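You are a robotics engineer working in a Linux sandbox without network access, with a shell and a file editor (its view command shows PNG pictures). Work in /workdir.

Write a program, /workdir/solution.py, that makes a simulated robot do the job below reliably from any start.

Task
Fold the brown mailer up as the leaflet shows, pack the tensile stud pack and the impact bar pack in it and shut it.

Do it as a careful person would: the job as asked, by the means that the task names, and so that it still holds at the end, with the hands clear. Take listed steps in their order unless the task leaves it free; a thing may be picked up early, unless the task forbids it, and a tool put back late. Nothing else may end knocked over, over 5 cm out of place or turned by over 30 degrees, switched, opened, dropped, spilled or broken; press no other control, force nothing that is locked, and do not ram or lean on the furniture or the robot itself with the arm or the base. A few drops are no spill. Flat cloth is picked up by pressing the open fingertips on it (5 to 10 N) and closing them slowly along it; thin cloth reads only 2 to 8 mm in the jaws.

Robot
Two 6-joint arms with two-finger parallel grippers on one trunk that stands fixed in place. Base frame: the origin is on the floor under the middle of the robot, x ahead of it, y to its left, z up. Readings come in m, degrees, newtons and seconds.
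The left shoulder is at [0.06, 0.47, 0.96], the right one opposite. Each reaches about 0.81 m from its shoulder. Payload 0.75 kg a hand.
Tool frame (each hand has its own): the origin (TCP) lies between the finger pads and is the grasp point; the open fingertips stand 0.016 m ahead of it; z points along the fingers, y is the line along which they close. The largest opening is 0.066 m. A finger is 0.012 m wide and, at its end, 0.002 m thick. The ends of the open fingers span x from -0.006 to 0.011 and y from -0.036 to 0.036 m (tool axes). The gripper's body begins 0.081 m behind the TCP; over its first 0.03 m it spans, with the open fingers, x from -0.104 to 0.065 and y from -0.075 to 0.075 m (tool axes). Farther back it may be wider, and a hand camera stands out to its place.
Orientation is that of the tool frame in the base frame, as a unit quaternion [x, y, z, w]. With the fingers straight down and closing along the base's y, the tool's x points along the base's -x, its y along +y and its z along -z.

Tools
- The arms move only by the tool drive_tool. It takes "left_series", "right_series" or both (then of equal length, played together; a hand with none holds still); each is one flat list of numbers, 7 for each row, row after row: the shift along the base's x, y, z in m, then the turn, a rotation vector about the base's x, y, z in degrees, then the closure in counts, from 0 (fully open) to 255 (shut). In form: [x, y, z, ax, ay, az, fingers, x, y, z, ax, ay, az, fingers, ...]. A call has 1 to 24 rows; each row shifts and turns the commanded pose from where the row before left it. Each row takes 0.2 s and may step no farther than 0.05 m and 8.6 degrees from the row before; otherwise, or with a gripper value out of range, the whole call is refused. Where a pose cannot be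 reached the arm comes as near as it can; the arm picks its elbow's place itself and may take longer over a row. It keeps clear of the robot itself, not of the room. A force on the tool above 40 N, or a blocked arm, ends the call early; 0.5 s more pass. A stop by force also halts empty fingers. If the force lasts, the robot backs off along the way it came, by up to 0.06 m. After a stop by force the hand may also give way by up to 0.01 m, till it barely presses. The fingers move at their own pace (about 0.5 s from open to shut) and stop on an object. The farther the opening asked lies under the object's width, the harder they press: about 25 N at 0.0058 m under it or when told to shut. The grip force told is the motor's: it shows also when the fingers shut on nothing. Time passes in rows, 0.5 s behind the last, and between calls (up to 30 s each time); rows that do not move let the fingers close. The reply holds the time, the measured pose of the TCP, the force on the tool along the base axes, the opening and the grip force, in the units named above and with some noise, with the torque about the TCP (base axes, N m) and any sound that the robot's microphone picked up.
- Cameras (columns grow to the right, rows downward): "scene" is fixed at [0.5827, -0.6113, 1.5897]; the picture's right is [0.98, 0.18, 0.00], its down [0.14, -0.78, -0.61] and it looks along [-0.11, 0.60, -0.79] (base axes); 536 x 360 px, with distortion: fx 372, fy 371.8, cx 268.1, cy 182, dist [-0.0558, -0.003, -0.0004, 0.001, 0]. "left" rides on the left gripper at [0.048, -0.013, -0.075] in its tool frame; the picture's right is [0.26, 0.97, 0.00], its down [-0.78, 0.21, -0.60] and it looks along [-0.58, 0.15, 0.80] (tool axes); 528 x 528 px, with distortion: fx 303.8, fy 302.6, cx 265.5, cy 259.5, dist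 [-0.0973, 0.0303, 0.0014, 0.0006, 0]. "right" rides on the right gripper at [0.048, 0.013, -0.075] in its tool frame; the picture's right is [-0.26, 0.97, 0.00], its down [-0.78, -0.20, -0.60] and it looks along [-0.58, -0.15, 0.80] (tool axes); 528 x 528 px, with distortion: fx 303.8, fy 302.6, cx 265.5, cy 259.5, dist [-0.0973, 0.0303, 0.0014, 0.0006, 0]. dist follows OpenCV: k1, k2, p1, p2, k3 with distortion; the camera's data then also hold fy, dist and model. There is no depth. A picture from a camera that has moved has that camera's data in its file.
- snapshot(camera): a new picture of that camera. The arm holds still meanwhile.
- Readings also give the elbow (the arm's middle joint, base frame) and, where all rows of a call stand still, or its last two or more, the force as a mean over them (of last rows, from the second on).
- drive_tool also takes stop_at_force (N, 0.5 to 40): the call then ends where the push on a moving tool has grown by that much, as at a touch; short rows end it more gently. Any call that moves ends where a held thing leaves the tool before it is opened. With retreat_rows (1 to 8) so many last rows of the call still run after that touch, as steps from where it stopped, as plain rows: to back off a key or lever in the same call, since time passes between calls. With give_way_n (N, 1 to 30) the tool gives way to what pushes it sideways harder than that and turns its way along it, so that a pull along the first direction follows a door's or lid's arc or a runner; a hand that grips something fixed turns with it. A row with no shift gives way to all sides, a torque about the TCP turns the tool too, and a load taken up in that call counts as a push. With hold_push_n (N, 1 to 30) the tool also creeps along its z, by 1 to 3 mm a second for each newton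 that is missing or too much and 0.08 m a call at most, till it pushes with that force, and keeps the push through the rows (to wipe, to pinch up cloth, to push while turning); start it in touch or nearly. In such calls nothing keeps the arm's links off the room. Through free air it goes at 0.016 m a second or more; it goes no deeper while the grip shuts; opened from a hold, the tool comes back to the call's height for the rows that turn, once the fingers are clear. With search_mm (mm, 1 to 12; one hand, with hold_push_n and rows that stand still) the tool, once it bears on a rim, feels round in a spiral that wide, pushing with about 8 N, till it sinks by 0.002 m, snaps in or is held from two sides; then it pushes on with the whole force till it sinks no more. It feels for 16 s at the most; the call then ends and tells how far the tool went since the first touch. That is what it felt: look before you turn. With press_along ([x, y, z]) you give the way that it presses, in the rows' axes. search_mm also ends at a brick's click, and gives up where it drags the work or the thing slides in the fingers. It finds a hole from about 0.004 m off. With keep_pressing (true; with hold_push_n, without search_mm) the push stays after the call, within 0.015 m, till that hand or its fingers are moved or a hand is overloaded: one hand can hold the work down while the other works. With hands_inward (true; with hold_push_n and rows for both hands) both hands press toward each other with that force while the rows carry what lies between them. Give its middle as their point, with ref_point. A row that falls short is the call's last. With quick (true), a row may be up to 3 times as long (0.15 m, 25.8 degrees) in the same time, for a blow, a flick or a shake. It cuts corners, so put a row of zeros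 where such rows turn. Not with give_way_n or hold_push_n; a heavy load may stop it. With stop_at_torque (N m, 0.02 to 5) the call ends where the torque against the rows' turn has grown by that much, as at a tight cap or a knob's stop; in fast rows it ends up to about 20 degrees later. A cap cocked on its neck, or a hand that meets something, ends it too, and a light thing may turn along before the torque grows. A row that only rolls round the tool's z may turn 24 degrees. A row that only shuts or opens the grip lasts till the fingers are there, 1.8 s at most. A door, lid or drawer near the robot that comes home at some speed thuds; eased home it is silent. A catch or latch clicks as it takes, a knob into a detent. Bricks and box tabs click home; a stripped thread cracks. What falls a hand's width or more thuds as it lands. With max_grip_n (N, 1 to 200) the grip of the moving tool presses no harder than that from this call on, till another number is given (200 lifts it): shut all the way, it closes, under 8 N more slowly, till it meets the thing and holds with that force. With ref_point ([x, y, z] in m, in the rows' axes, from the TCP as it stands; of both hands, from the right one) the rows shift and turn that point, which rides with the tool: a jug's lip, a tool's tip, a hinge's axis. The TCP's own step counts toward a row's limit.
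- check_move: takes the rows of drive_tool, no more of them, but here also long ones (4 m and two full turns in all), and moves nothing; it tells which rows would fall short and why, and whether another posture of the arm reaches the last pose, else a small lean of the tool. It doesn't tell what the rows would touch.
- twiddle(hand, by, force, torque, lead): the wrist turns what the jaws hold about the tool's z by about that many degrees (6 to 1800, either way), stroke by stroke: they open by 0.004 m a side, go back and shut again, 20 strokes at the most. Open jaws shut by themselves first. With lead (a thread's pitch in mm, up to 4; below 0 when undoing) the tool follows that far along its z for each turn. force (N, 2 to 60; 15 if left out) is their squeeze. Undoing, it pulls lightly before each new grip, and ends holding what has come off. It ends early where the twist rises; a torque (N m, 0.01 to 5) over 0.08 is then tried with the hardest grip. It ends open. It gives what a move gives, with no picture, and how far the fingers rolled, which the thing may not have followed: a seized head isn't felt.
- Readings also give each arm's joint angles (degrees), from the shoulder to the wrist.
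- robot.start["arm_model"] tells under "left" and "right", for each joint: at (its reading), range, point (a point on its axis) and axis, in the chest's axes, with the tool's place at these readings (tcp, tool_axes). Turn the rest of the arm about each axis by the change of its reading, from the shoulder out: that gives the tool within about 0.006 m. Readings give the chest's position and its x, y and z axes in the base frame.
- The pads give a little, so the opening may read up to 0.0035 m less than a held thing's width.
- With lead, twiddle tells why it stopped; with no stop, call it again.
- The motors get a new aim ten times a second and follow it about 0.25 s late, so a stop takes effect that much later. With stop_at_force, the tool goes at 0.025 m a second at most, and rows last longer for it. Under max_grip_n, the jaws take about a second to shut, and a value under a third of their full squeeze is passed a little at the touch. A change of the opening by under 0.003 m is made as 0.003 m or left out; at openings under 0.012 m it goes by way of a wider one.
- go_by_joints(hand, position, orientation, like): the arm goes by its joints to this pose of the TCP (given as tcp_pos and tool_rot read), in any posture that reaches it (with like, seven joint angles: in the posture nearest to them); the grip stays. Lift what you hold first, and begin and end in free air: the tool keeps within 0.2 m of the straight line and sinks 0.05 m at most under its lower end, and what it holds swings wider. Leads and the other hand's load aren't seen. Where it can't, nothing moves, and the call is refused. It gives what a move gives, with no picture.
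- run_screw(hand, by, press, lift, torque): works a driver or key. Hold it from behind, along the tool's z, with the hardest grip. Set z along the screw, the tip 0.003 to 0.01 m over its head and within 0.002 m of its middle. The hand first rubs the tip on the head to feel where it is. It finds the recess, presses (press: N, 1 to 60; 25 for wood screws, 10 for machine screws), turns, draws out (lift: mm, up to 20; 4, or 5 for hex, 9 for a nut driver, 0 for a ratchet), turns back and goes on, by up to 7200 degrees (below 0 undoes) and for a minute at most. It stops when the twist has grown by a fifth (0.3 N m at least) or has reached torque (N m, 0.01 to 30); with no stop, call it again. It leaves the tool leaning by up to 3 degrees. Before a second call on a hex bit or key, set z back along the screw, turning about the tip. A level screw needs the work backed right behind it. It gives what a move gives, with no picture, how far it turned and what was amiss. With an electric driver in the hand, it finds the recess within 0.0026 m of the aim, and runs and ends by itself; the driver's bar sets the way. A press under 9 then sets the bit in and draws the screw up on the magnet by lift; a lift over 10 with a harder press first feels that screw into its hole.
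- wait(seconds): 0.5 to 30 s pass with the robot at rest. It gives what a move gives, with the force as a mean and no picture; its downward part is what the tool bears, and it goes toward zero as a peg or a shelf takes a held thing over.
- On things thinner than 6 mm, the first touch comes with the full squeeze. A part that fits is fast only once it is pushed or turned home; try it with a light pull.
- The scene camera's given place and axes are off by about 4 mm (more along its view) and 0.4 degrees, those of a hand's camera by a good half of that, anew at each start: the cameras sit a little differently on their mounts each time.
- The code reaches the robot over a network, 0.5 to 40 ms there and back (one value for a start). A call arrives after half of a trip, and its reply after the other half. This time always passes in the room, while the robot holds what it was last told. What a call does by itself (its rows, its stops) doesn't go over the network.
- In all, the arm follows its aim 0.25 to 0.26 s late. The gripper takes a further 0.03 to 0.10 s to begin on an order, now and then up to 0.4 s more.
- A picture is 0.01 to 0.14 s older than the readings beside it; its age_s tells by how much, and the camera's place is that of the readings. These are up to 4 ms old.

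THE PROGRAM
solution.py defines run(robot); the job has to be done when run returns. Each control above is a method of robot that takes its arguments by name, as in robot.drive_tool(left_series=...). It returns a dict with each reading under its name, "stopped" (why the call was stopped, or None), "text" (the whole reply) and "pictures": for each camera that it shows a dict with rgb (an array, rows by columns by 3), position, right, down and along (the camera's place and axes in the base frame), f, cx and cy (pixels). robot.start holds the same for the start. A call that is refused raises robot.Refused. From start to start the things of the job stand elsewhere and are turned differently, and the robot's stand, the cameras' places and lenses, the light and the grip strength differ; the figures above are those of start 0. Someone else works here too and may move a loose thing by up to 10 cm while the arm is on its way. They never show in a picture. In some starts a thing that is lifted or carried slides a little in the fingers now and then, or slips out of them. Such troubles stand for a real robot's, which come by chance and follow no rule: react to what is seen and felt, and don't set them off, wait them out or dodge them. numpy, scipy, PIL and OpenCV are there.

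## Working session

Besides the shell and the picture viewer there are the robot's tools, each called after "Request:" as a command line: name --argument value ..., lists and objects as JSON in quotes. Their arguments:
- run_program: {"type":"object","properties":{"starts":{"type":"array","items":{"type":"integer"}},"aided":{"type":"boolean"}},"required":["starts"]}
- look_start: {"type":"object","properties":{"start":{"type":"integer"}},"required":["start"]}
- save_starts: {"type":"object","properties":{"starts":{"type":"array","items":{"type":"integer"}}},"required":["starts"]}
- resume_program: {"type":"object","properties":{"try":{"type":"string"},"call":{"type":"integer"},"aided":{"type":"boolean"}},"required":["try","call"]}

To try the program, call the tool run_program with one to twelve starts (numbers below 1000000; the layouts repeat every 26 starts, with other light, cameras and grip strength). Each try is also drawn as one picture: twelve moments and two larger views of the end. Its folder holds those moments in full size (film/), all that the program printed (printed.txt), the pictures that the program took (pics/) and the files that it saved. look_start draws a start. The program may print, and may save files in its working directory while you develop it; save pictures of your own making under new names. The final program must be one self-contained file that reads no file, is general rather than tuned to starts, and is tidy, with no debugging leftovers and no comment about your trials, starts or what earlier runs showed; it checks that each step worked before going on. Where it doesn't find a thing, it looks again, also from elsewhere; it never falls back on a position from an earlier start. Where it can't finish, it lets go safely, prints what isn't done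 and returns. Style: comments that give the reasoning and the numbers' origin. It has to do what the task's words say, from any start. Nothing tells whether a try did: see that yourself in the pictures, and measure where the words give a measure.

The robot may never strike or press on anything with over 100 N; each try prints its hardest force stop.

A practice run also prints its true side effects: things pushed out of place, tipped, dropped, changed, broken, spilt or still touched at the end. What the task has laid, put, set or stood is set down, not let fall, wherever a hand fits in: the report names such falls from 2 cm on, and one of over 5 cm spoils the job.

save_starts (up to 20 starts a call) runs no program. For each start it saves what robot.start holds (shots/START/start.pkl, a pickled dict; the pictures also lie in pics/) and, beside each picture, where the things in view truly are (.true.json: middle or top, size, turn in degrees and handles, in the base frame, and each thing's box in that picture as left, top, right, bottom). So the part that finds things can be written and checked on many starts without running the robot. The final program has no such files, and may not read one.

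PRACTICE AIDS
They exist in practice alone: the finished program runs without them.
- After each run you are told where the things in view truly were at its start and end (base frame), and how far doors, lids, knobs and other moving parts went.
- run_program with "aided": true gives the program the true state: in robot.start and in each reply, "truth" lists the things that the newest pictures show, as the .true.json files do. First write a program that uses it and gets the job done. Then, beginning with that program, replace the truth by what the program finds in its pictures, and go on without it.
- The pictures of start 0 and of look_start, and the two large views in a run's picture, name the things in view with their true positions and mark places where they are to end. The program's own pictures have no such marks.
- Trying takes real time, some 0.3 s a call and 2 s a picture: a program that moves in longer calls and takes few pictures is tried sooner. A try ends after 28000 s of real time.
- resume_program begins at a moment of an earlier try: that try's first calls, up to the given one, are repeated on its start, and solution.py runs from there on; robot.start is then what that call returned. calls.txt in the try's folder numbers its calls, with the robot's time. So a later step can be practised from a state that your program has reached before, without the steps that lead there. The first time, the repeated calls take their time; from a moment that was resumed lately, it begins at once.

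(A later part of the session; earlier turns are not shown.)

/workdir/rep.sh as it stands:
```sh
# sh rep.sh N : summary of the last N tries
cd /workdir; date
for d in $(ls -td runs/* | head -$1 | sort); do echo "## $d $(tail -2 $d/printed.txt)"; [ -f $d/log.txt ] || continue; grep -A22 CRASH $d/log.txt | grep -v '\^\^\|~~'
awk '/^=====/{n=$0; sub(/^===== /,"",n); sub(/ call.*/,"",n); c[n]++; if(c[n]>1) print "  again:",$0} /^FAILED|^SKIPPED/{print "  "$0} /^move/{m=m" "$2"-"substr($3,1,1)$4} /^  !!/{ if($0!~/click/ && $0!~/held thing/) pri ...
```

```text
truly, parts that move: brown mailer back wall turns from 90 (shut) to 0 (open) degrees: -0 at the start, -0 to 147.2 on the way, 91.3 at the end; brown mailer lid turns from 90 (shut) to 0 (open) degrees: -0 at the start, -44 to 90.9 on the way, 90.9 at the end; brown mailer right back ear turns from 90 (shut) to 0 (open) degrees: 0 at the start, -28.1 to 150.3 on the way, 89.6 at the end; brown mailer right lid wing turns from 90 (shut) to 0 (open) degrees: 0 at the start, -3.5 to 91.8 on the way, 89 at the end; brown mailer left lid wing turns from 90 (shut) to 0 (open) degrees: 0 at the start, 0 to 92.2 on the way, 89 at the end; brown mailer left back ear turns from 90 (shut) to 0 (open) degrees: 0 at the start, -28.1 to 155.3 on the way, 89.6 at the end; brown mailer tuck flap turns from 90 (shut) to 0 (open) degrees: -0 at the start, -0 to 124.5 on the way, 88.6 at the end; brown mailer right outer wall turns from 90 (shut) to 0 (open) degrees: 0 at the start, 0 to 90.2 on the way, 89.6 at the end
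The mailer is folded, packed and shut.

start 196: the program ran to its end; ended at 1558 s after 800 calls; force stops 0; side effects: none; picture: runs/115_start196/film.png
truly, at the start (base frame, m): brown mailer middle [0.352, 0.089, 0.741], turned -40.0 degrees; tensile stud pack middle [0.612, -0.082, 0.756], turned 30.0 degrees; brown mailer inside top [0.355, 0.092, 0.743], turned -40.0 degrees; impact bar pack middle [0.661, -0.165, 0.756], turned 30.0 degrees; brown mailer back wall middle [0.41, 0.159, 0.741], turned to -0.0 degrees (shut 90.0, open 0.0); brown mailer left back ear middle [0.315, 0.236, 0.741], turned to 0.0 degrees (shut 90.0, open 0.0); brown mailer lid middle [0.467, 0.228, 0.741], turned to -0.0 degrees (shut 90.0, open 0.0); brown mailer left lid wing middle [0.384, 0.298, 0.741], turned to 0.0 degrees (shut 90.0, open 0.0); brown mailer left outer wall middle [0.254, 0.171, 0.741], turned to 0.0 degrees (shut 90.0, open 0.0); brown mailer left wall top middle [0.228, 0.192, 0.741], turned to 0.0 degrees (shut 90.0, open 0.0); brown mailer right back ear middle [0.503, 0.08, 0.741], turned to 0.0 degrees (shut 90.0, open 0.0); brown mailer left inner wall middle [0.203, 0.212, 0.741], turned to 0.0 degrees (shut 90.0, open 0.0); brown mailer right lid wing middle [0.552, 0.159, 0.741], turned to 0.0 degrees (shut 90.0, open 0.0); brown mailer tuck flap middle [0.522, 0.294, 0.741], turned to -0.0 degrees (shut 90.0, open 0.0); brown mailer front wall middle [0.294, 0.019, 0.741], turned to 0.0 degrees (shut 90.0, open 0.0); brown mailer right outer wall middle [0.451, 0.007, 0.741], turned to 0.0 degrees (shut 90.0, open 0.0)
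truly, at the end (base frame, m): brown mailer left wall top middle [0.366, 0.155, 0.801], turned to 80.2 degrees (shut 90.0, open 0.0); brown mailer left outer wall middle [0.366, 0.159, 0.771], turned to 89.6 degrees (shut 90.0, open 0.0); brown mailer left lid wing middle [0.367, 0.147, 0.776], turned to 89.0 degrees (shut 90.0, open 0.0); brown mailer left inner wall middle [0.367, 0.151, 0.773], turned to 99.0 degrees (shut 90.0, open 0.0); brown mailer lid middle [0.378, 0.061, 0.798], turned to 91.0 degrees (shut 90.0, open 0.0); brown mailer right wall top middle [0.39, -0.034, 0.801], turned to 80.3 degrees (shut 90.0, open 0.0); brown mailer front wall middle [0.317, 0.053, 0.771], turned to 89.2 degrees (shut 90.0, open 0.0); brown mailer back wall middle [0.438, 0.068, 0.771], turned to 91.2 degrees (shut 90.0, open 0.0); brown mailer right outer wall middle [0.39, -0.037, 0.771], turned to 89.6 degrees (shut 90.0, open 0.0); brown mailer right inner wall middle [0.389, -0.03, 0.773], turned to 98.9 degrees (shut 90.0, open 0.0); mailer leaflet middle [0.632, 0.461, 0.873], turned -48.0 degrees; dispatch board middle [0.636, -0.123, 0.744], turned 30.0 degrees
truly, parts that move: brown mailer back wall turns from 90 (shut) to 0 (open) degrees: -0 at the start, -0 to 146.7 on the way, 91.2 at the end; brown mailer left back ear turns from 90 (shut) to 0 (open) degrees: 0 at the start, -27.9 to 155.2 on the way, 89.6 at the end; brown mailer lid turns from 90 (shut) to 0 (open) degrees: -0 at the start, -37.5 to 91 on the way, 91 at the end; brown mailer left lid wing turns from 90 (shut) to 0 (open) degrees: 0 at the start, 0 to 92.8 on the way, 89 at the end; brown mailer left outer wall turns from 90 (shut) to 0 (open) degrees: 0 at the start, 0 to 90.4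 on the way, 89.6 at the end; brown mailer left wall top turns from 90 (shut) to 0 (open) degrees: 0 at the start, -0.1 to 98.2 on the way, 80.2 at the end; brown mailer right back ear turns from 90 (shut) to 0 (open) degrees: 0 at the start, -27.9 to 149.8 on the way, 89.6 at the end; brown mailer left inner wall turns from 90 (shut) to 0 (open) degrees: 0 at the start, -0.1 to 107.7 on the way, 99 at the end
The mailer is folded, packed and shut.

start 197: the program ran to its end; ended at 1472 s after 769 calls; force stops 0; side effects: none; picture: runs/115_start197/film.png
truly, at the start (base frame, m): brown mailer middle [0.338, 0.052, 0.741], turned -27.0 degrees; tensile stud pack middle [0.546, -0.194, 0.756], turned 70.0 degrees; brown mailer inside top [0.339, 0.055, 0.743], turned -27.0 degrees; impact bar pack middle [0.636, -0.227, 0.756], turned 70.0 degrees; brown mailer back wall middle [0.379, 0.133, 0.741], turned to -0.0 degrees (shut 90.0, open 0.0); brown mailer front wall middle [0.297, -0.029, 0.741], turned to 0.0 degrees (shut 90.0, open 0.0); brown mailer right outer wall middle [0.452, -0.006, 0.741], turned to 0.0 degrees (shut 90.0, open 0.0); brown mailer left outer wall middle [0.223, 0.109, 0.741], turned to 0.0 degrees (shut 90.0, open 0.0); brown mailer right back ear middle [0.487, 0.077, 0.741], turned to 0.0 degrees (shut 90.0, open 0.0); brown mailer left back ear middle [0.269, 0.187, 0.741], turned to 0.0 degrees (shut 90.0, open 0.0); brown mailer lid middle [0.419, 0.213, 0.741], turned to -0.0 degrees (shut 90.0, open 0.0); brown mailer right wall top middle [0.481, -0.021, 0.741], turned to 0.0 degrees (shut 90.0, open 0.0); brown mailer left wall top middle [0.194, 0.124, 0.741], turned to 0.0 degrees (shut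 90.0, open 0.0); brown mailer right front ear middle [0.407, -0.083, 0.741], turned to -0.0 degrees (shut 90.0, open 0.0); brown mailer left front ear middle [0.188, 0.026, 0.741], turned to -0.0 degrees (shut 90.0, open 0.0); brown mailer right lid wing middle [0.517, 0.165, 0.741], turned to 0.0 degrees (shut 90.0, open 0.0)
truly, at the end (base frame, m): brown mailer left wall top middle [0.388, 0.122, 0.801], turned to 80.5 degrees (shut 90.0, open 0.0); brown mailer left outer wall middle [0.388, 0.125, 0.771], turned to 89.6 degrees (shut 90.0, open 0.0); brown mailer left lid wing middle [0.389, 0.114, 0.776], turned to 89.0 degrees (shut 90.0, open 0.0); brown mailer left inner wall middle [0.389, 0.118, 0.773], turned to 98.7 degrees (shut 90.0, open 0.0); brown mailer right wall top middle [0.412, -0.067, 0.801], turned to 80.5 degrees (shut 90.0, open 0.0); brown mailer right front ear middle [0.378, -0.071, 0.77], turned to 89.5 degrees (shut 90.0, open 0.0); brown mailer right outer wall middle [0.413, -0.07, 0.771], turned to 89.6 degrees (shut 90.0, open 0.0); brown mailer right lid wing middle [0.411, -0.059, 0.776], turned to 89.0 degrees (shut 90.0, open 0.0); brown mailer right inner wall middle [0.412, -0.063, 0.773], turned to 98.7 degrees (shut 90.0, open 0.0); brown mailer lid middle [0.401, 0.028, 0.798], turned to 91.0 degrees (shut 90.0, open 0.0); mailer leaflet middle [0.637, 0.391, 0.873], turned -55.0 degrees; brown mailer front wall middle [0.339, 0.02, 0.771], turned to 89.2 degrees (shut 90.0, open 0.0); brown mailer tuck flap middle [0.342, 0.02, 0.77], turned to 88.6 degrees (shut 90.0, open 0.0); brown mailer back wall middle [0.461, 0.035, 0.771], turned to 91.2 degrees (shut 90.0, open 0.0); dispatch board middle [0.591, -0.211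, 0.744], turned 70.0 degrees
truly, parts that move: brown mailer back wall turns from 90 (shut) to 0 (open) degrees: -0 at the start, -0 to 146.1 on the way, 91.2 at the end; brown mailer front wall turns from 90 (shut) to 0 (open) degrees: 0 at the start, 0 to 143 on the way, 89.2 at the end; brown mailer right outer wall turns from 90 (shut) to 0 (open) degrees: 0 at the start, 0 to 90.4 on the way, 89.6 at the end; brown mailer left outer wall turns from 90 (shut) to 0 (open) degrees: 0 at the start, 0 to 90.5 on the way, 89.6 at the end; brown mailer right back ear turns from 90 (shut) to 0 (open) degrees: 0 at the start, -27.5 to 149.7 on the way, 89.6 at the end; brown mailer left back ear turns from 90 (shut) to 0 (open) degrees: 0 at the start, -27.5 to 155.1 on the way, 89.6 at the end; brown mailer lid turns from 90 (shut) to 0 (open) degrees: -0 at the start, -38.3 to 91 on the way, 91 at the end; brown mailer right wall top turns from 90 (shut) to 0 (open) degrees: 0 at the start, -0.1 to 98.8 on the way, 80.5 at the end
The mailer is folded, packed and shut.

start 198: the program ran to its end; ended at 1668 s after 901 calls; force stops 0; side effects: none; picture: runs/115_start198/film.png
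truly, at the start (base frame, m): brown mailer middle [0.27, 0.146, 0.741], turned -34.0 degrees; tensile stud pack middle [0.482, -0.089, 0.756], turned 135.0 degrees; brown mailer inside top [0.272, 0.15, 0.743], turned -34.0 degrees; impact bar pack middle [0.55, -0.02, 0.756], turned 135.0 degrees; brown mailer back wall middle [0.321, 0.222, 0.741], turned to -0.0 degrees (shut 90.0, open 0.0); brown mailer lid middle [0.371, 0.295, 0.741], turned to -0.0 degrees (shut 90.0, open 0.0); brown mailer right front ear middle [0.32, 0.003, 0.741], turned to -0.0 degrees (shut 90.0, open 0.0); brown mailer right back ear middle [0.421, 0.152, 0.741], turned to 0.0 degrees (shut 90.0, open 0.0); brown mailer right lid wing middle [0.462, 0.235, 0.741], turned to 0.0 degrees (shut 90.0, open 0.0); brown mailer left back ear middle [0.219, 0.289, 0.741], turned to 0.0 degrees (shut 90.0, open 0.0); brown mailer left lid wing middle [0.282, 0.358, 0.741], turned to 0.0 degrees (shut 90.0, open 0.0); brown mailer right inner wall middle [0.43, 0.038, 0.741], turned to 0.0 degrees (shut 90.0, open 0.0); brown mailer tuck flap middle [0.419, 0.366, 0.741], turned to -0.0 degrees (shut 90.0, open 0.0); brown mailer right wall top middle [0.403, 0.056, 0.741], turned to 0.0 degrees (shut 90.0, open 0.0); brown mailer right outer wall middle [0.376, 0.074, 0.741], turned to 0.0 degrees (shut 90.0, open 0.0); dispatch board middle [0.516, -0.055, 0.744], turned 135.0 degrees
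truly, at the end (base frame, m): brown mailer left wall top middle [0.361, 0.147, 0.801], turned to 79.7 degrees (shut 90.0, open 0.0); brown mailer left outer wall middle [0.361, 0.15, 0.771], turned to 89.6 degrees (shut 90.0, open 0.0); brown mailer left lid wing middle [0.362, 0.139, 0.776], turned to 88.9 degrees (shut 90.0, open 0.0); brown mailer left inner wall middle [0.362, 0.143, 0.773], turned to 99.5 degrees (shut 90.0, open 0.0); brown mailer lid middle [0.37, 0.052, 0.798], turned to 91.0 degrees (shut 90.0, open 0.0); brown mailer right wall top middle [0.378, -0.043, 0.801], turned to 80.4 degrees (shut 90.0, open 0.0); brown mailer front wall middle [0.308, 0.047, 0.771], turned to 89.2 degrees (shut 90.0, open 0.0); brown mailer tuck flap middle [0.311, 0.047, 0.77], turned to 88.6 degrees (shut 90.0, open 0.0); brown mailer right outer wall middle [0.378, -0.046, 0.771], turned to 89.6 degrees (shut 90.0, open 0.0); brown mailer back wall middle [0.43, 0.057, 0.771], turned to 91.2 degrees (shut 90.0, open 0.0); brown mailer right inner wall middle [0.377, -0.039, 0.773], turned to 98.9 degrees (shut 90.0, open 0.0); mailer leaflet middle [0.582, 0.541, 0.873], turned -27.0 degrees; dispatch board middle [0.544, -0.074, 0.744], turned 140.0 degrees
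truly, parts that move: brown mailer back wall turns from 90 (shut) to 0 (open) degrees: -0 at the start, -0 to 146.4 on the way, 91.2 at the end; brown mailer lid turns from 90 (shut) to 0 (open) degrees: -0 at the start, -44.6 to 91 on the way, 91 at the end; brown mailer right front ear turns from 90 (shut) to 0 (open) degrees: -0 at the start, -24.6 to 147.1 on the way, 89.5 at the end; brown mailer right back ear turns from 90 (shut) to 0 (open) degrees: 0 at the start, -27.8 to 150.8 on the way, 89.6 at the end; brown mailer right lid wing turns from 90 (shut) to 0 (open) degrees: 0 at the start, -3.7 to 90.2 on the way, 88.9 at the end; brown mailer left back ear turns from 90 (shut) to 0 (open) degrees: 0 at the start, -28.4 to 155.4 on the way, 89.6 at the end; brown mailer left lid wing turns from 90 (shut) to 0 (open) degrees: 0 at the start, -26.2 to 91.4 on the way, 88.9 at the end; brown mailer right inner wall turns from 90 (shut) to 0 (open) degrees: 0 at the start, 0 to 109.7 on the way, 98.9 at the end
The mailer is folded, packed and shut.

start 199: the program ran to its end; ended at 1714 s after 859 calls; force stops 0; side effects: none; picture: runs/115_start199/film.png
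truly, at the start (base frame, m): brown mailer middle [0.334, 0.153, 0.741], turned -71.0 degrees; tensile stud pack middle [0.645, -0.115, 0.756], turned -127.0 degrees; brown mailer inside top [0.338, 0.154, 0.743], turned -71.0 degrees; impact bar pack middle [0.569, -0.056, 0.756], turned -128.0 degrees; brown mailer back wall middle [0.42, 0.182, 0.741], turned to -0.0 degrees (shut 90.0, open 0.0); brown mailer left back ear middle [0.379, 0.298, 0.741], turned to 0.0 degrees (shut 90.0, open 0.0); brown mailer left outer wall middle [0.292, 0.274, 0.741], turned to 0.0 degrees (shut 90.0, open 0.0); brown mailer left wall top middle [0.281, 0.305, 0.741], turned to 0.0 degrees (shut 90.0, open 0.0); brown mailer lid middle [0.505, 0.212, 0.741], turned to -0.0 degrees (shut 90.0, open 0.0); brown mailer front wall middle [0.248, 0.123, 0.741], turned to 0.0 degrees (shut 90.0, open 0.0); brown mailer left lid wing middle [0.47, 0.315, 0.741], turned to 0.0 degrees (shut 90.0, open 0.0); brown mailer right back ear middle [0.459, 0.066, 0.741], turned to 0.0 degrees (shut 90.0, open 0.0); brown mailer left front ear middle [0.209, 0.239, 0.741], turned to -0.0 degrees (shut 90.0, open 0.0); brown mailer left inner wall middle [0.271, 0.335, 0.741], turned to 0.0 degrees (shut 90.0, open 0.0); brown mailer right outer wall middle [0.376, 0.032, 0.741], turned to 0.0 degrees (shut 90.0, open 0.0); brown mailer right lid wing middle [0.541, 0.109, 0.741], turned to 0.0 degrees (shut 90.0, open 0.0)
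truly, at the end (base frame, m): brown mailer left wall top middle [0.37, 0.159, 0.801], turned to 80.4 degrees (shut 90.0, open 0.0); brown mailer left outer wall middle [0.37, 0.163, 0.771], turned to 89.6 degrees (shut 90.0, open 0.0); brown mailer left lid wing middle [0.37, 0.151, 0.776], turned to 89.0 degrees (shut 90.0, open 0.0); brown mailer left inner wall middle [0.37, 0.155, 0.773], turned to 98.8 degrees (shut 90.0, open 0.0); brown mailer lid middle [0.372, 0.064, 0.798], turned to 90.9 degrees (shut 90.0, open 0.0); brown mailer front wall middle [0.309, 0.063, 0.771], turned to 89.1 degrees (shut 90.0, open 0.0); brown mailer right wall top middle [0.373, -0.031, 0.801], turned to 80.7 degrees (shut 90.0, open 0.0); brown mailer tuck flap middle [0.312, 0.063, 0.77], turned to 88.7 degrees (shut 90.0, open 0.0); brown mailer back wall middle [0.432, 0.065, 0.771], turned to 91.3 degrees (shut 90.0, open 0.0); brown mailer right outer wall middle [0.373, -0.034, 0.771], turned to 89.6 degrees (shut 90.0, open 0.0); brown mailer right inner wall middle [0.373, -0.027, 0.773], turned to 98.5 degrees (shut 90.0, open 0.0); mailer leaflet middle [0.666, 0.475, 0.873], turned -61.0 degrees; dispatch board middle [0.608, -0.085, 0.744], turned -128.0 degrees
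truly, parts that move: brown mailer back wall turns from 90 (shut) to 0 (open) degrees: -0 at the start, -0 to 147.5 on the way, 91.3 at the end; brown mailer left back ear turns from 90 (shut) to 0 (open) degrees: 0 at the start, -30.2 to 155.1 on the way, 89.6 at the end; brown mailer left outer wall turns from 90 (shut) to 0 (open) degrees: 0 at the start, 0 to 90.5 on the way, 89.6 at the end; brown mailer left wall top turns from 90 (shut) to 0 (open) degrees: 0 at the start, 0 to 98.2 on the way, 80.4 at the end; brown mailer lid turns from 90 (shut) to 0 (open) degrees: -0 at the start, -44.1 to 90.9 on the way, 90.9 at the end; brown mailer front wall turns from 90 (shut) to 0 (open) degrees: 0 at the start, 0 to 144.6 on the way, 89.1 at the end; brown mailer left lid wing turns from 90 (shut) to 0 (open) degrees: 0 at the start, 0 to 94.3 on the way, 89 at the end; brown mailer right back ear turns from 90 (shut) to 0 (open) degrees: 0 at the start, -30.2 to 150 on the way, 89.6 at the end
The mailer is folded, packed and shut.

start 200: the program ran to its end; ended at 984 s after 502 calls; force stops 0; side effects: none; picture: runs/115_start200/film.png
truly, at the start (base frame, m): brown mailer middle [0.246, 0.156, 0.741], turned -45.0 degrees; tensile stud pack middle [0.561, -0.071, 0.756], turned -127.0 degrees; brown mailer inside top [0.249, 0.159, 0.743], turned -45.0 degrees; impact bar pack middle [0.484, -0.013, 0.756], turned -127.0 degrees; brown mailer tuck flap middle [0.434, 0.345, 0.741], turned to -0.0 degrees (shut 90.0, open 0.0); brown mailer right front ear middle [0.27, 0.006, 0.741], turned to -0.0 degrees (shut 90.0, open 0.0); mailer leaflet middle [0.574, 0.489, 0.873], turned -33.0 degrees; brown mailer lid middle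 [0.373, 0.284, 0.741], turned to -0.0 degrees (shut 90.0, open 0.0); brown mailer left lid wing middle [0.297, 0.362, 0.741], turned to 0.0 degrees (shut 90.0, open 0.0); brown mailer right wall top middle [0.36, 0.043, 0.741], turned to 0.0 degrees (shut 90.0, open 0.0); brown mailer right inner wall middle [0.383, 0.02, 0.741], turned to 0.0 degrees (shut 90.0, open 0.0); brown mailer right outer wall middle [0.337, 0.066, 0.741], turned to 0.0 degrees (shut 90.0, open 0.0); brown mailer right lid wing middle [0.451, 0.208, 0.741], turned to 0.0 degrees (shut 90.0, open 0.0); brown mailer back wall middle [0.31, 0.221, 0.741], turned to -0.0 degrees (shut 90.0, open 0.0); brown mailer front wall middle [0.182, 0.091, 0.741], turned to 0.0 degrees (shut 90.0, open 0.0); brown mailer left back ear middle [0.223, 0.306, 0.741], turned to 0.0 degrees (shut 90.0, open 0.0)
truly, at the end (base frame, m): brown mailer middle [0.287, 0.184, 0.741], turned -72.0 degrees; tensile stud pack middle [0.605, -0.233, 0.748], turned -120.0 degrees; brown mailer inside top [0.29, 0.186, 0.743], turned -72.0 degrees; impact bar pack middle [0.53, -0.205, 0.748], turned 179.0 degrees; brown mailer tuck flap middle [0.454, 0.24, 0.904], turned to 0.8 degrees (shut 90.0, open 0.0); brown mailer lid middle [0.399, 0.222, 0.842], turned to -28.3 degrees (shut 90.0, open 0.0); brown mailer left lid wing middle [0.365, 0.325, 0.843], turned to 1.3 degrees (shut 90.0, open 0.0); brown mailer right lid wing middle [0.434, 0.119, 0.843], turned to 0.8 degrees (shut 90.0, open 0.0); brown mailer right front ear middle [0.24, 0.04, 0.746], turned to -0.0 degrees (shut 90.0, open 0.0); brown mailer right inner wall middle [0.348, 0.001, 0.742], turned to -0.0 degrees (shut 90.0, open 0.0); brown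 mailer right wall top middle [0.337, 0.032, 0.742], turned to 0.1 degrees (shut 90.0, open 0.0); brown mailer right outer wall middle [0.327, 0.063, 0.742], turned to 0.1 degrees (shut 90.0, open 0.0); brown mailer back wall middle [0.352, 0.206, 0.77], turned to 74.8 degrees (shut 90.0, open 0.0); brown mailer left back ear middle [0.314, 0.322, 0.769], turned to -0.8 degrees (shut 90.0, open 0.0); brown mailer right back ear middle [0.391, 0.09, 0.769], turned to -0.8 degrees (shut 90.0, open 0.0); brown mailer front wall middle [0.201, 0.156, 0.746], turned to 8.8 degrees (shut 90.0, open 0.0)
truly, parts that move: brown mailer tuck flap turns from 90 (shut) to 0 (open) degrees: -0 at the start, -0 to 0.8 on the way, 0.8 at the end; brown mailer right front ear turns from 90 (shut) to 0 (open) degrees: -0 at the start, -0 to -0 on the way, -0 at the end; brown mailer lid turns from 90 (shut) to 0 (open) degrees: -0 at the start, -55.8 to 13.6 on the way, -28.3 at the end; brown mailer left lid wing turns from 90 (shut) to 0 (open) degrees: 0 at the start, -0.1 to 6.8 on the way, 1.3 at the end; brown mailer right wall top turns from 90 (shut) to 0 (open) degrees: 0 at the start, 0 to 0.2 on the way, 0.1 at the end; brown mailer right inner wall turns from 90 (shut) to 0 (open) degrees: 0 at the start, 0 to 0 on the way, -0 at the end; brown mailer right outer wall turns from 90 (shut) to 0 (open) degrees: 0 at the start, 0 to 0.3 on the way, 0.1 at the end; brown mailer right lid wing turns from 90 (shut) to 0 (open) degrees: 0 at the start, 0 to 0.8 on the way, 0.8 at the end
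Stopped: there is no room at the front wall. Not done: raise the front wall; fold the right ears in; fold the left ears in; roll the right wall in; roll the left wall in; pack the tensile stud pack; pack the impact bar pack; fold the wings in; tuck the flap in; shut the lid.

start 201: the program ran to its end; ended at 1485 s after 744 calls; force stops 0; side effects: none; picture: runs/115_start201/film.png
truly, at the start (base frame, m): brown mailer middle [0.299, 0.062, 0.741], turned -43.0 degrees; tensile stud pack middle [0.626, -0.254, 0.756], turned -167.0 degrees; brown mailer inside top [0.302, 0.065, 0.743], turned -43.0 degrees; impact bar pack middle [0.604, -0.16, 0.756], turned -167.0 degrees; brown mailer back wall middle [0.361, 0.129, 0.741], turned to -0.0 degrees (shut 90.0, open 0.0); brown mailer right back ear middle [0.45, 0.045, 0.741], turned to 0.0 degrees (shut 90.0, open 0.0); brown mailer right outer wall middle [0.393, -0.025, 0.741], turned to 0.0 degrees (shut 90.0, open 0.0); brown mailer front wall middle [0.238, -0.005, 0.741], turned to 0.0 degrees (shut 90.0, open 0.0); brown mailer lid middle [0.422, 0.194, 0.741], turned to -0.0 degrees (shut 90.0, open 0.0); brown mailer left back ear middle [0.271, 0.211, 0.741], turned to 0.0 degrees (shut 90.0, open 0.0); brown mailer right wall top middle [0.417, -0.047, 0.741], turned to 0.0 degrees (shut 90.0, open 0.0); brown mailer left outer wall middle [0.206, 0.149, 0.741], turned to 0.0 degrees (shut 90.0, open 0.0); brown mailer right lid wing middle [0.503, 0.121, 0.741], turned to 0.0 degrees (shut 90.0, open 0.0); brown mailer right front ear middle [0.328, -0.087, 0.741], turned to -0.0 degrees (shut 90.0, open 0.0); brown mailer right inner wall middle [0.441, -0.069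, 0.741], turned to 0.0 degrees (shut 90.0, open 0.0); brown mailer left wall top middle [0.182, 0.171, 0.741], turned to 0.0 degrees (shut 90.0, open 0.0)
truly, at the end (base frame, m): brown mailer left wall top middle [0.361, 0.13, 0.801], turned to 80.0 degrees (shut 90.0, open 0.0); brown mailer left outer wall middle [0.36, 0.134, 0.771], turned to 89.6 degrees (shut 90.0, open 0.0); brown mailer left lid wing middle [0.361, 0.122, 0.776], turned to 89.0 degrees (shut 90.0, open 0.0); brown mailer left inner wall middle [0.361, 0.126, 0.773], turned to 99.2 degrees (shut 90.0, open 0.0); brown mailer right wall top middle [0.376, -0.06, 0.801], turned to 79.3 degrees (shut 90.0, open 0.0); brown mailer lid middle [0.369, 0.035, 0.798], turned to 91.0 degrees (shut 90.0, open 0.0); brown mailer right outer wall middle [0.376, -0.063, 0.771], turned to 89.6 degrees (shut 90.0, open 0.0); brown mailer right inner wall middle [0.376, -0.056, 0.773], turned to 99.9 degrees (shut 90.0, open 0.0); brown mailer right lid wing middle [0.375, -0.052, 0.776], turned to 89.0 degrees (shut 90.0, open 0.0); brown mailer front wall middle [0.307, 0.03, 0.771], turned to 89.2 degrees (shut 90.0, open 0.0); brown mailer back wall middle [0.429, 0.04, 0.771], turned to 91.2 degrees (shut 90.0, open 0.0); mailer leaflet middle [0.681, 0.393, 0.873], turned -59.0 degrees; dispatch board middle [0.615, -0.207, 0.744], turned -167.0 degrees
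truly, parts that move: brown mailer back wall turns from 90 (shut) to 0 (open) degrees: -0 at the start, -0 to 146.3 on the way, 91.2 at the end; brown mailer right back ear turns from 90 (shut) to 0 (open) degrees: 0 at the start, -27.9 to 148.6 on the way, 89.6 at the end; brown mailer right outer wall turns from 90 (shut) to 0 (open) degrees: 0 at the start, 0 to 90.4 on the way, 89.6 at the end; brown mailer front wall turns from 90 (shut) to 0 (open) degrees: 0 at the start, 0 to 143 on the way, 89.2 at the end; brown mailer lid turns from 90 (shut) to 0 (open) degrees: -0 at the start, -43.4 to 91 on the way, 91 at the end; brown mailer left back ear turns from 90 (shut) to 0 (open) degrees: 0 at the start, -27.9 to 153.8 on the way, 89.6 at the end; brown mailer right wall top turns from 90 (shut) to 0 (open) degrees: 0 at the start, 0 to 98.2 on the way, 79.3 at the end; brown mailer left outer wall turns from 90 (shut) to 0 (open) degrees: 0 at the start, 0 to 90.4 on the way, 89.6 at the end
The mailer is folded, packed and shut.
```

```bash
cd /workdir && cp -r src old/src12 && sh rep.sh 12
```

```text
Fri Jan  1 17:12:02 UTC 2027
## runs/115_start190 The mailer is folded, packed and shut.
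  moves: in-t28 nudge-i36 aside-i38 in-i7 in-t22 in-i6
  look 784 box [384.9  37.4 -82.4] front=89 back=91 lid=92 tuck=89 lfe=90 lbe=90 low=90 lwt=81 liw=99 lw=87 rfe=90 rbe=90 row=89 rwt=80 riw=99 rw=86
## runs/115_start191 The mailer is folded, packed and shut.
  moves: in-i16 nudge-t9 aside-t27 in-t31 in-t32 in-i20
  look 825 box [369.8  31.4 -81.9] front=90 back=92 lid=86 tuck=86 lfe=90 lbe=90 low=89 lwt=80 liw=99 lw=88 rfe=90 rbe=90 row=89 rwt=80 riw=99 rw=85
## runs/115_start192 The mailer is folded, packed and shut.
  moves: in-t33 aside-i29 in-i4 in-t32 in-i4
  look 736 box [369.5  44.9 -83.7] front=89 back=91 lid=92 tuck=89 lfe=90 lbe=90 low=89 lwt=80 liw=99 lw=87 rfe=90 rbe=90 row=89 rwt=81 riw=99 rw=87
## runs/115_start193 The mailer is folded, packed and shut.
  moves: aside-i22 in-i14 nudge-t49 aside-t2 in-t36 aside-t0 in-t34 in-i25
  look 918 box [368.3  60.9 -82. ] front=89 back=90 lid=92 tuck=89 lfe=90 lbe=90 low=89 lwt=80 liw=99 lw=87 rfe=90 rbe=90 row=89 rwt=81 riw=99 rw=86
## runs/115_start194 The mailer is folded, packed and shut.
  moves: in-i9 aside-t4 in-t29 in-t23 in-i7
  look 735 box [358.7  54.3 -81.4] front=89 back=92 lid=87 tuck=89 lfe=90 lbe=90 low=89 lwt=80 liw=99 lw=88 rfe=90 rbe=90 row=89 rwt=80 riw=99 rw=87
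## runs/115_start195 The mailer is folded, packed and shut.
  moves: in-i8 aside-t1 in-t33 in-t25 in-i14
  look 851 box [357.2  65.6 -87.2] front=89 back=90 lid=92 tuck=89 lfe=90 lbe=90 low=89 lwt=80 liw=99 lw=89 rfe=90 rbe=90 row=89 rwt=80 riw=99 rw=89
## runs/115_start196 The mailer is folded, packed and shut.
  moves: aside-i4 in-i8 aside-t3 in-t41 in-t45 in-i8
  look 797 box [374.2  59.9 -83.2] front=89 back=91 lid=91 tuck=89 lfe=90 lbe=90 low=88 lwt=80 liw=99 lw=87 rfe=90 rbe=90 row=89 rwt=80 riw=99 rw=88
## runs/115_start197 The mailer is folded, packed and shut.
  moves: in-t28 in-i12 in-t23 in-i10
  look 766 box [393.9  26.8 -82.6] front=89 back=90 lid=92 tuck=89 lfe=90 lbe=90 low=89 lwt=81 liw=99 lw=86 rfe=90 rbe=90 row=89 rwt=81 riw=99 rw=86
## runs/115_start198 The mailer is folded, packed and shut.
  FAILED 675 stopped in row 13 (right hand): the held thing left the tool ['action:3601', 'fetch:3206', 'carry:2869', 'move:1015', 'move:674', 'drive:603', 'after_stop:626']
  again: ===== pack the tensile stud pack call 688 t 1234
  again: ===== shut the lid call 884 t 1616
  moves: aside-t3 in-t41 nudge-i32 aside-i9 in-i7 in-t29 in-t38 in-i6
  look 898 box [371.   52.2 -84.8] front=89 back=90 lid=92 tuck=89 lfe=90 lbe=90 low=89 lwt=80 liw=99 lw=88 rfe=90 rbe=90 row=90 rwt=81 riw=99 rw=88
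## runs/115_start199 The mailer is folded, packed and shut.
  again: ===== fold the wings in call 750 t 1434
  moves: aside-i3 in-i11 aside-t10 in-t37 in-t34 in-i8
  look 855 box [372.5  62.1 -88.8] front=88 back=91 lid=87 tuck=88 lfe=90 lbe=90 low=88 lwt=80 liw=99 lw=90 rfe=90 rbe=90 row=90 rwt=81 riw=99 rw=89
## runs/115_start200 Stopped: there is no room at the front wall. Not done: raise the front wall; fold the right ears in; fold the left ears in; roll the right wall in; roll the left wall in; pack the tensile stud pack; pack the impact bar pack; fold the wings in; tuck the flap in; shut the lid.
  again: ===== make room call 106 t 195
  SKIPPED make room
  FAILED 448 there is no room at the front wall ['action:3601', 'raise_front:2114', 'need:41']
  again: ===== raise the front wall call 458 t 825
  FAILED 458 there is no room at the front wall ['action:3601', 'raise_front:2114', 'need:41']
  again: ===== raise the front wall call 468 t 865
  FAILED 468 there is no room at the front wall ['action:3601', 'raise_front:2114', 'need:41']
  again: ===== raise the front wall call 478 t 905
  FAILED 478 there is no room at the front wall ['action:3601', 'raise_front:2114', 'need:41']
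  again: ===== raise the front wall call 488 t 944
  FAILED 488 there is no room at the front wall ['action:3601', 'raise_front:2114', 'need:41']
  moves: aside-i1 in-i2 aside-t4 in-t30
  look 498 box [286.7 188.7 -71.3] front=10 back=74 lid=-28
## runs/115_start201 The mailer is folded, packed and shut.
  moves: in-t30 aside-i1 in-i7 in-t19 in-i7
  look 740 box [370.8  36.1 -85.2] front=88 back=90 lid=92 tuck=89 lfe=90 lbe=90 low=89 lwt=80 liw=99 lw=87 rfe=90 rbe=90 row=89 rwt=80 riw=99 rw=87
```

View /workdir/runs/115_start200/film.png

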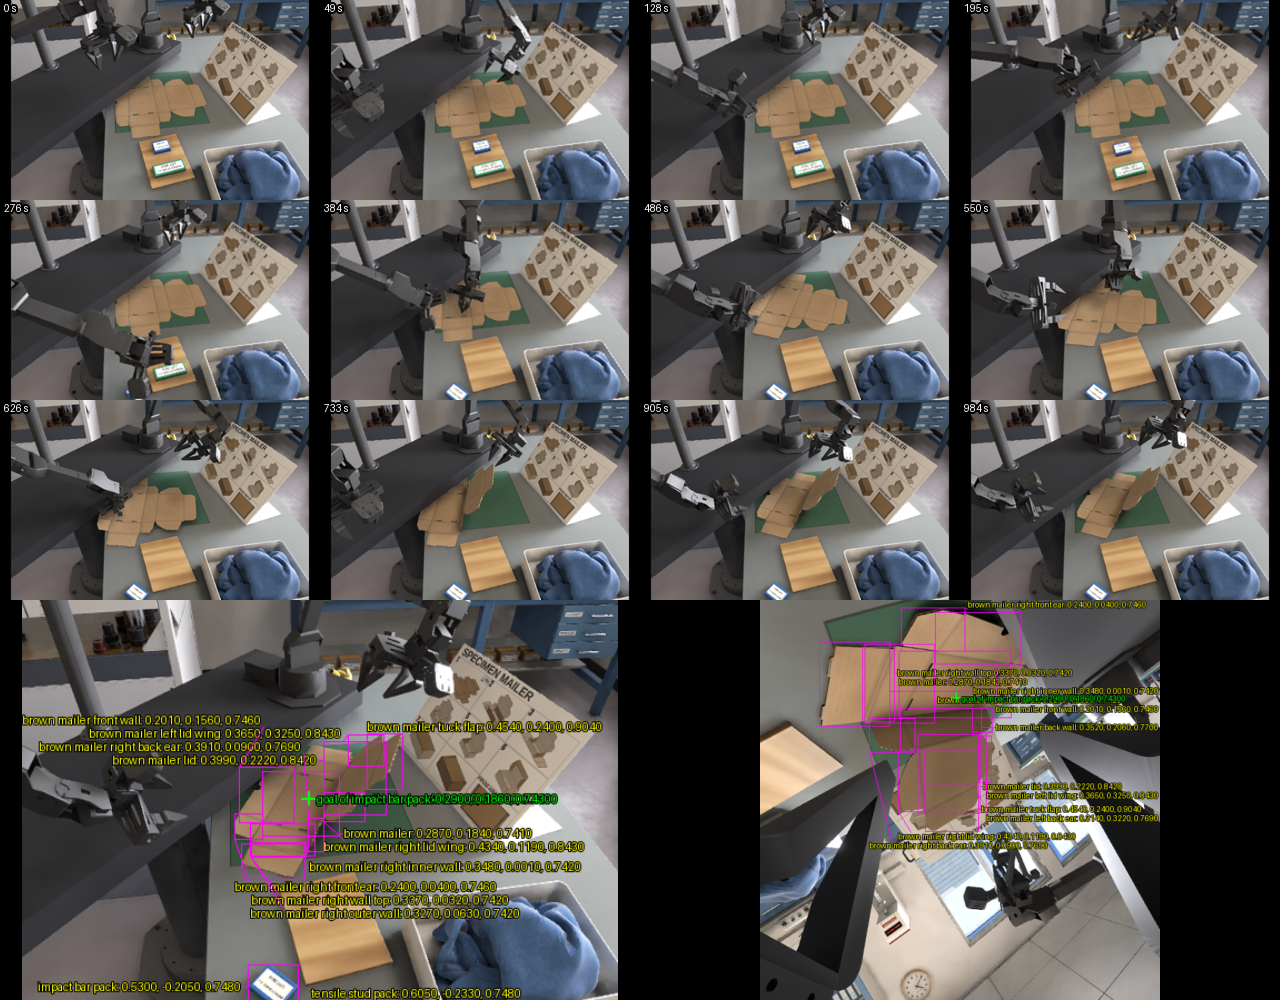

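```bash
cd /workdir && d=runs/115_start200; grep -n "=====\|look\|MARK\|see \|FAILED\|SKIP\|^move\|!!" $d/log.txt | cut -c1-220 | head -90; sed -n '/===== make room/,/SKIPPED/p' $d/log.txt | cut -c1-170 | head -120
```

```text
31:  see ten [562. -66. 757.] 53 in box [383.  59.  15.] mat [399. -10.  16.] board [523. -38.  53.] None
33:  see imp [485.  -8. 757.] 53 in box [288.  47.  15.] mat [304. -23.  16.] board [523. -38.  53.] None
34:78 travel:1048<go_to_lookout:1471<look:1514 l [-46.5 155.5 267.4] e[-0.1  0.5 -0.8] F[-0.5 -0.5  0.2] w66
35:79 travel:1048<go_to_lookout:1471<look:1514 r [187.7 -69.6 203.6] e[-1.2  0.3 -0.1] F[ 0.7 -1.7 -1. ] w66
38:  look 83 box [246.3 159.9 -44.5] 
39:MARK make room call 83 t 157
40:===== make room call 83 t 157
53:  see ten [568. -71. 757.] 53 in box [391.  61.  15.] mat [407.  -9.  16.] board [530. -43.  53.] None
55:  see imp [494. -14. 757.] 53 in box [299.  49.  15.] mat [315. -21.  16.] board [530. -43.  53.] None
56:101 travel:1048<go_to_lookout:1471<look:1514 l [-46.2 155.6 268. ] e[ 0.3  0.7 -0.1] F[ 0.9 -0.  -1. ] w66
57:102 travel:1048<go_to_lookout:1471<look:1514 r [187.8 -49.7 214. ] e[-1.   1.4  1. ] F[ 0.2 -0.3 -0.4] w66
60:  look 106 box [246.6 159.7 -44.5] 
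61:===== make room call 106 t 195
69:  see ten [571. -73. 757.] 53 in box [394.  61.  15.] mat [410.  -8.  16.] board [533. -45.  53.] None
71:  see imp [496. -16. 757.] 53 in box [301.  50.  15.] mat [317. -20.  16.] board [533. -45.  53.] None
72:119 travel:1048<go_to_lookout:1471<look:1514 l [-46.5 155.6 267.9] e[-0.1  0.6 -0.2] F[ 0.2 -0.4 -0.5] w66
73:120 travel:1048<go_to_lookout:1471<look:1514 r [188.6 -49.5 212.6] e[-0.1  1.8 -0.4] F[-0.5  2.1 -0.9] w66
76:  look 124 box [246.4 160.2 -44.5] 
77:SKIPPED make room
78:MARK bring the impact bar pack within reach call 124 t 221
79:===== bring the impact bar pack within reach call 124 t 221
82:  see imp [496. -16. 757.] 53 in box [302.  50.  15.] mat [318. -20.  16.] board [533. -45.  52.] None
85:  see ten [571. -73. 757.] 53 in box [395.  62.  15.] mat [410.  -8.  16.] board [534. -45.  52.] None
86:move aside imp 1 [ 530. -200.  747.] 0
108:  see imp [ 531. -200.  747.] 0 in box [455. -57.   5.] mat [ 472. -127.    6.] board [534. -45.  52.] None
109:move in imp 2 [362.  19. 752.] 5
111:MARK bring the tensile stud pack within reach call 157 t 271
112:===== bring the tensile stud pack within reach call 157 t 271
116:  see ten [571. -72. 757.] 53 in box [394.  62.  15.] mat [410.  -8.  16.] board [533. -44.  52.] None
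118:  see imp [ 531. -200.  747.] 0 in box [455. -58.   5.] mat [ 472. -127.    6.] board [533. -44.  52.] None
119:move aside ten 4 [ 605. -230.  747.] 60
137:  see ten [ 606. -228.  747.] 60 in box [529. -25.   5.] mat [545. -94.   6.] board [533. -44.  52.] None
138:move in ten 30 [373.  51. 752.] -85
140:MARK loosen the front wall call 186 t 306
157:204 travel:1048<go_to_lookout:1471<look:1514 l [-66.1 183.2 245.6] e[-0.3  1.2 -0.2] F[-0.4 -1.1 -1.6] w66
158:205 travel:1048<go_to_lookout:1471<look:1514 r [190.4 -63.4 204. ] e[-0.9  1.5  0.4] F[ 0.6 -0.9  1.4] w66
161:  look 209 box [236.7 129.2 -45.9] 
162:===== loosen the front wall call 209 t 344
182:230 travel:1048<go_to_lookout:1471<look:1514 r [ 173.8 -145.8  149.4] e[ 1.1 -1.1 -1.5] F[-0.7 -1.3 -1. ] w66
185:  look 233 box [237.1 129.1 -46. ] front=11
187:235 travel:1048<go_to_lookout:1471<look:1514 l [-43.1 152.4 271.2] e[-0.4  1.7 -0. ] F[ 2.9 -1.  -2.9] w66
188:236 travel:1048<go_to_lookout:1471<look:1514 r [ 213.7 -106.9  129.4] e[-0.3  0.3  0.6] F[ 0.1  0.2 -0. ] w66
191:  look 240 box [236.7 128.7 -45.9] front=10
193:MARK raise the back wall call 240 t 396
213:261 travel:1048<go_to_lookout:1471<look:1514 l [-96.5 109.2 274.7] e[-0.4  0.8  0.5] F[ 2.2  0.7 -5.7] w66
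214:262 travel:1048<go_to_lookout:1471<look:1514 r [232.4  12.6 168. ] e[-2.7 -0.4 -0.1] F[-4.9  7.4 -1.2] w66
215:263 travel:1048<go_to_lookout:1471<look:1514 r [235.5  12.9 168.7] e[ 0.5 -0.1  0.6] F[-3.6  4.1 -3.6] w66
218:  look 267 box [250.4 157.  -63. ] front=10
235:285 travel:1048<go_to_lookout:1471<look:1514 l [-98.  101.3 277.7] e[-0.6  2.3  0.9] F[ 1.4 -0.6 -2.5] w66
236:286 travel:1048<go_to_lookout:1471<look:1514 r [212.4   8.4 167.7] e[-22.7  -4.5  -0.4] F[-14.7  27.1  -0.2] w66
237:287 travel:1048<go_to_lookout:1471<look:1514 r [235.1  11.8 168.5] e[ 0.1 -1.2  0.3] F[-1.5  2.2  0.4] w66
240:  look 291 box [252.7 163.9 -68.6] front=10
259:311 travel:1048<go_to_lookout:1471<look:1514 l [-96.7 165.6 246.4] e[0.3 0.7 0.6] F[ 1.7 -0.2 -4.3] w66
260:312 travel:1048<go_to_lookout:1471<look:1514 r [203.1 -24.4 203.2] e[-2.8 -1.3 -0.5] F[-1.5  5.6  0.7] w66
261:313 travel:1048<go_to_lookout:1471<look:1514 r [206.1 -23.8 204.4] e[ 0.2 -0.7  0.8] F[ 1.3 -2.2  2.4] w66
264:  look 317 box [235.3 102.5 -59.5] front=9
279:333 travel:1048<go_to_lookout:1471<look:1514 l [-103.   165.8  244.8] e[1.1 2.3 1.5] F[ 1.7  0.6 -0.8] w66
280:334 travel:1048<go_to_lookout:1471<look:1514 r [196.1 -49.  204.4] e[-1.3 -1.6 -0.7] F[ 0.3  0.5 -0.6] w66
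283:  look 338 box [235.4  97.  -58.9] front=10
284:===== raise the back wall call 338 t 577
310:365 travel:1048<go_to_lookout:1471<look:1514 l [-107.9  214.4  194.1] e[ 0.6 -0.3 -0.4] F[0.4 0.9 0.3] w66
313:  look 368 box [234.4  96.9 -57.5] front=10 back=7
328:383 travel:1048<go_to_lookout:1471<look:1514 l [-42.1 230.8 205.1] e[ 1.  -0.4 -2.1] F[-0.1  0.2 -0.4] w66
331:  look 386 box [234.3  96.9 -57.3] front=10 back=34
352:408 travel:1048<go_to_lookout:1471<look:1514 l [-105.5  154.   248.6] e[ 0.6 -0.6  0.4] F[ 0.5  1.  -0. ] w66
353:409 travel:1048<go_to_lookout:1471<look:1514 r [238.2  28.  165.5] e[0.7 0.3 1.2] F[-0.6  1.5 -0.4] w66
356:  look 413 box [233.9  96.  -57. ] front=9 back=75 lid=-25
358:MARK raise the front wall call 413 t 711
371:427 travel:1048<go_to_lookout:1471<look:1514 l [-119.1  125.3  254. ] e[ 2.5  0.1 -1.4] F[-0.9  0.7  1.1] w66
372:428 travel:1048<go_to_lookout:1471<look:1514 r [231.5 -40.4 157.2] e[-0.7 -0.6 -0.3] F[-0.2  0.1 -2.1] w66
375:  look 432 box [258.3 155.5 -69.9] front=8 back=74 lid=-27
385:443 travel:1048<go_to_lookout:1471<look:1514 l [-91.8  87.4 282.4] e[0.  1.1 0. ] F[-0.6 -1.4 -1.3] w66
386:444 travel:1048<go_to_lookout:1471<look:1514 r [200.9 -68.5 188.1] e[-0.7  1.3 -0.2] F[-3.1  2.2 -5.3] w66
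389:  look 448 box [286.6 188.9 -71.3] front=9 back=75 lid=-28
390:===== raise the front wall call 448 t 784
391:FAILED 448 there is no room at the front wall ['action:3601', 'raise_front:2114', 'need:41']
396:453 travel:1048<go_to_lookout:1471<look:1514 l [-47.4  51.4 230.3] e[-0.6 -0.5  1.7] F[ 0.8  0.4 -1.4] w66
397:454 travel:1048<go_to_lookout:1471<look:1514 r [251.1  -7.5 128.4] e[-0.5 -0.3 -0.4] F[ 0.7 -0.6  0.7] w66
400:  look 458 box [286.4 189.4 -71.4] front=10 back=75 lid=-28
401:===== raise the front wall call 458 t 825
402:FAILED 458 there is no room at the front wall ['action:3601', 'raise_front:2114', 'need:41']
407:463 travel:1048<go_to_lookout:1471<look:1514 l [-71.1  81.3 214.5] e[1.  0.5 0.4] F[ 0.1  0.4 -0.3] w66
408:464 travel:1048<go_to_lookout:1471<look:1514 r [ 204.9 -117.8  132.9] e[-2.5  1.3  1.5] F[ 1.9 -1.8 -3.4] w66
411:  look 468 box [287.  188.7 -71.3] front=10 back=74 lid=-28
412:===== raise the front wall call 468 t 865
413:FAILED 468 there is no room at the front wall ['action:3601', 'raise_front:2114', 'need:41']
418:473 travel:1048<go_to_lookout:1471<look:1514 l [-34.6  90.4 222.5] e[-0.1 -0.3  0.7] F[-0.9 -0.9  0.1] w66
419:474 travel:1048<go_to_lookout:1471<look:1514 r [ 205.8 -119.5  132.2] e[-1.4 -0.   0.8] F[ 7.6 -6.   3.3] w66
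422:  look 478 box [286.9 188.8 -71.3] front=10 back=74 lid=-28
423:===== raise the front wall call 478 t 905
===== make room call 83 t 157
84 travel:1048<park:1052<push_board:3223 l [-43.3 155.7 260.7] e[-1.7  0.3 -1.5] F[1.2 0.  1.6] w66
85 travel:1048<arrive:1065<push_along:2924 r [172.6 -46.2 119.1] e[-58.3 -85.2  60.8] F[  -8.1   -8.1 -313.7] w0
86 travel:1048<arrive:1065<push_along:2924 r [221.9  16.7  60.5] e[ -9.  -22.3   2.2] F[ 1.1 -5.1 53.8] w0
87 travel:1048<arrive:1065<push_along:2924 r [232.4  40.   58.5] e[1.6 1.  0.2] F[-0.6  3.3 -3.2] w0
88 arrive:1067<push_along:2924<push_board:3225 r [227.3  40.2  21. ] e[-0.5  1.6  1.7] F[ 0.1 -1.   1.2] w0
89 settle:1059<arrive:1068<push_along:2924 r [228.5  37.3  16.9] e[ 0.6 -1.3 -2.4] F[ 0.2 -2.2  1.9] w0
90 settle:1059<arrive:1068<push_along:2924 r [228.8  39.6  22.8] e[0.9 1.  3.5] F[-0.4  2.5 -3.7] w0
91 settle:1059<arrive:1068<push_along:2924 r [227.1  39.6  20.8] e[-0.7  1.   1.5] F[ 0.3 -2.3  1.7] w0
92 push_along:2926<push_board:3225<make_room:3231 r [236.7  42.1   6.3] e[4.8 2.9 3. ] F[ 0.7 -2.   1.2] w0
93 push_along:2926<push_board:3225<make_room:3231 r [270.2  45.   10.3] e[4.8 1.5 6.3] F[ 0.6 -0.6 -0.8] w0
94 push_along:2926<push_board:3225<make_room:3231 r [263.7  42.8  58. ] e[-0.7 -0.6 -0.9] F[ 0.3 -3.   1.4] w0
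95 travel:1048<view_pack:2702<see_pack:2726 r [415.5  37.1 112.5] e[ 0.5 -0.2  0.4] F[ 0.   0.1 -1.6] w66
  see ten [568. -71. 757.] 53 in box [391.  61.  15.] mat [407.  -9.  16.] board [530. -43.  53.] None
98 travel:1048<view_pack:2702<see_pack:2726 r [321.   24.2 111.8] e[ 1.1 -0.3 -0.3] F[-0.3 -1.   1.5] w66
  see imp [494. -14. 757.] 53 in box [299.  49.  15.] mat [315. -21.  16.] board [530. -43.  53.] None
101 travel:1048<go_to_lookout:1471<look:1514 l [-46.2 155.6 268. ] e[ 0.3  0.7 -0.1] F[ 0.9 -0.  -1. ] w66
102 travel:1048<go_to_lookout:1471<look:1514 r [187.8 -49.7 214. ] e[-1.   1.4  1. ] F[ 0.2 -0.3 -0.4] w66
    share track 0.91 692 [246.6 159.7 -44.4]
    share track 0.93 692 [246.6 159.7 -44.5]
  look 106 box [246.6 159.7 -44.5] 
===== make room call 106 t 195
107 travel:1048<park:1052<push_board:3223 l [-42.6 154.5 263.2] e[-0.8 -0.9  1. ] F[ 1.6  0.7 -1.6] w66
108 travel:1048<arrive:1065<push_along:2924 r [239.5  41.1  57.5] e[ 0.   0.4 -0.3] F[ 0.2 -1.6 -0.2] w0
109 arrive:1067<push_along:2924<push_board:3225 r [236.8  40.1  18.3] e[ 0.3 -0.1 -0.5] F[-0.  -1.1  2.3] w0
110 push_along:2926<push_board:3225<make_room:3231 r [243.2  42.5   6. ] e[2.8 1.8 3.2] F[ 1.1 -1.2 -0.8] w0
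111 push_along:2926<push_board:3225<make_room:3231 r [269.5  45.7   8. ] e[4.9 1.9 5.2] F[ 0.5  1.1 -1.8] w0
112 push_along:2926<push_board:3225<make_room:3231 r [262.   44.2  58.3] e[-1.6  0.5  0.5] F[ 0.1  5.4 -4.8] w0
113 travel:1048<view_pack:2702<see_pack:2726 r [410.8  23.7 108.6] e[-0.3 -0.6  0.9] F[-0.1 -0.3  0.7] w66
  see ten [571. -73. 757.] 53 in box [394.  61.  15.] mat [410.  -8.  16.] board [533. -45.  53.] None
116 travel:1048<view_pack:2702<see_pack:2726 r [321.9  22.9 111.1] e[ 0.2 -2.1 -1. ] F[ 0.1  1.6 -0.9] w66
  see imp [496. -16. 757.] 53 in box [301.  50.  15.] mat [317. -20.  16.] board [533. -45.  53.] None
119 travel:1048<go_to_lookout:1471<look:1514 l [-46.5 155.6 267.9] e[-0.1  0.6 -0.2] F[ 0.2 -0.4 -0.5] w66
120 travel:1048<go_to_lookout:1471<look:1514 r [188.6 -49.5 212.6] e[-0.1  1.8 -0.4] F[-0.5  2.1 -0.9] w66
    share track 0.91 702 [246.4 160.2 -44.5]
    share track 0.93 704 [246.4 160.2 -44.5]
  look 124 box [246.4 160.2 -44.5] 
SKIPPED make room
```

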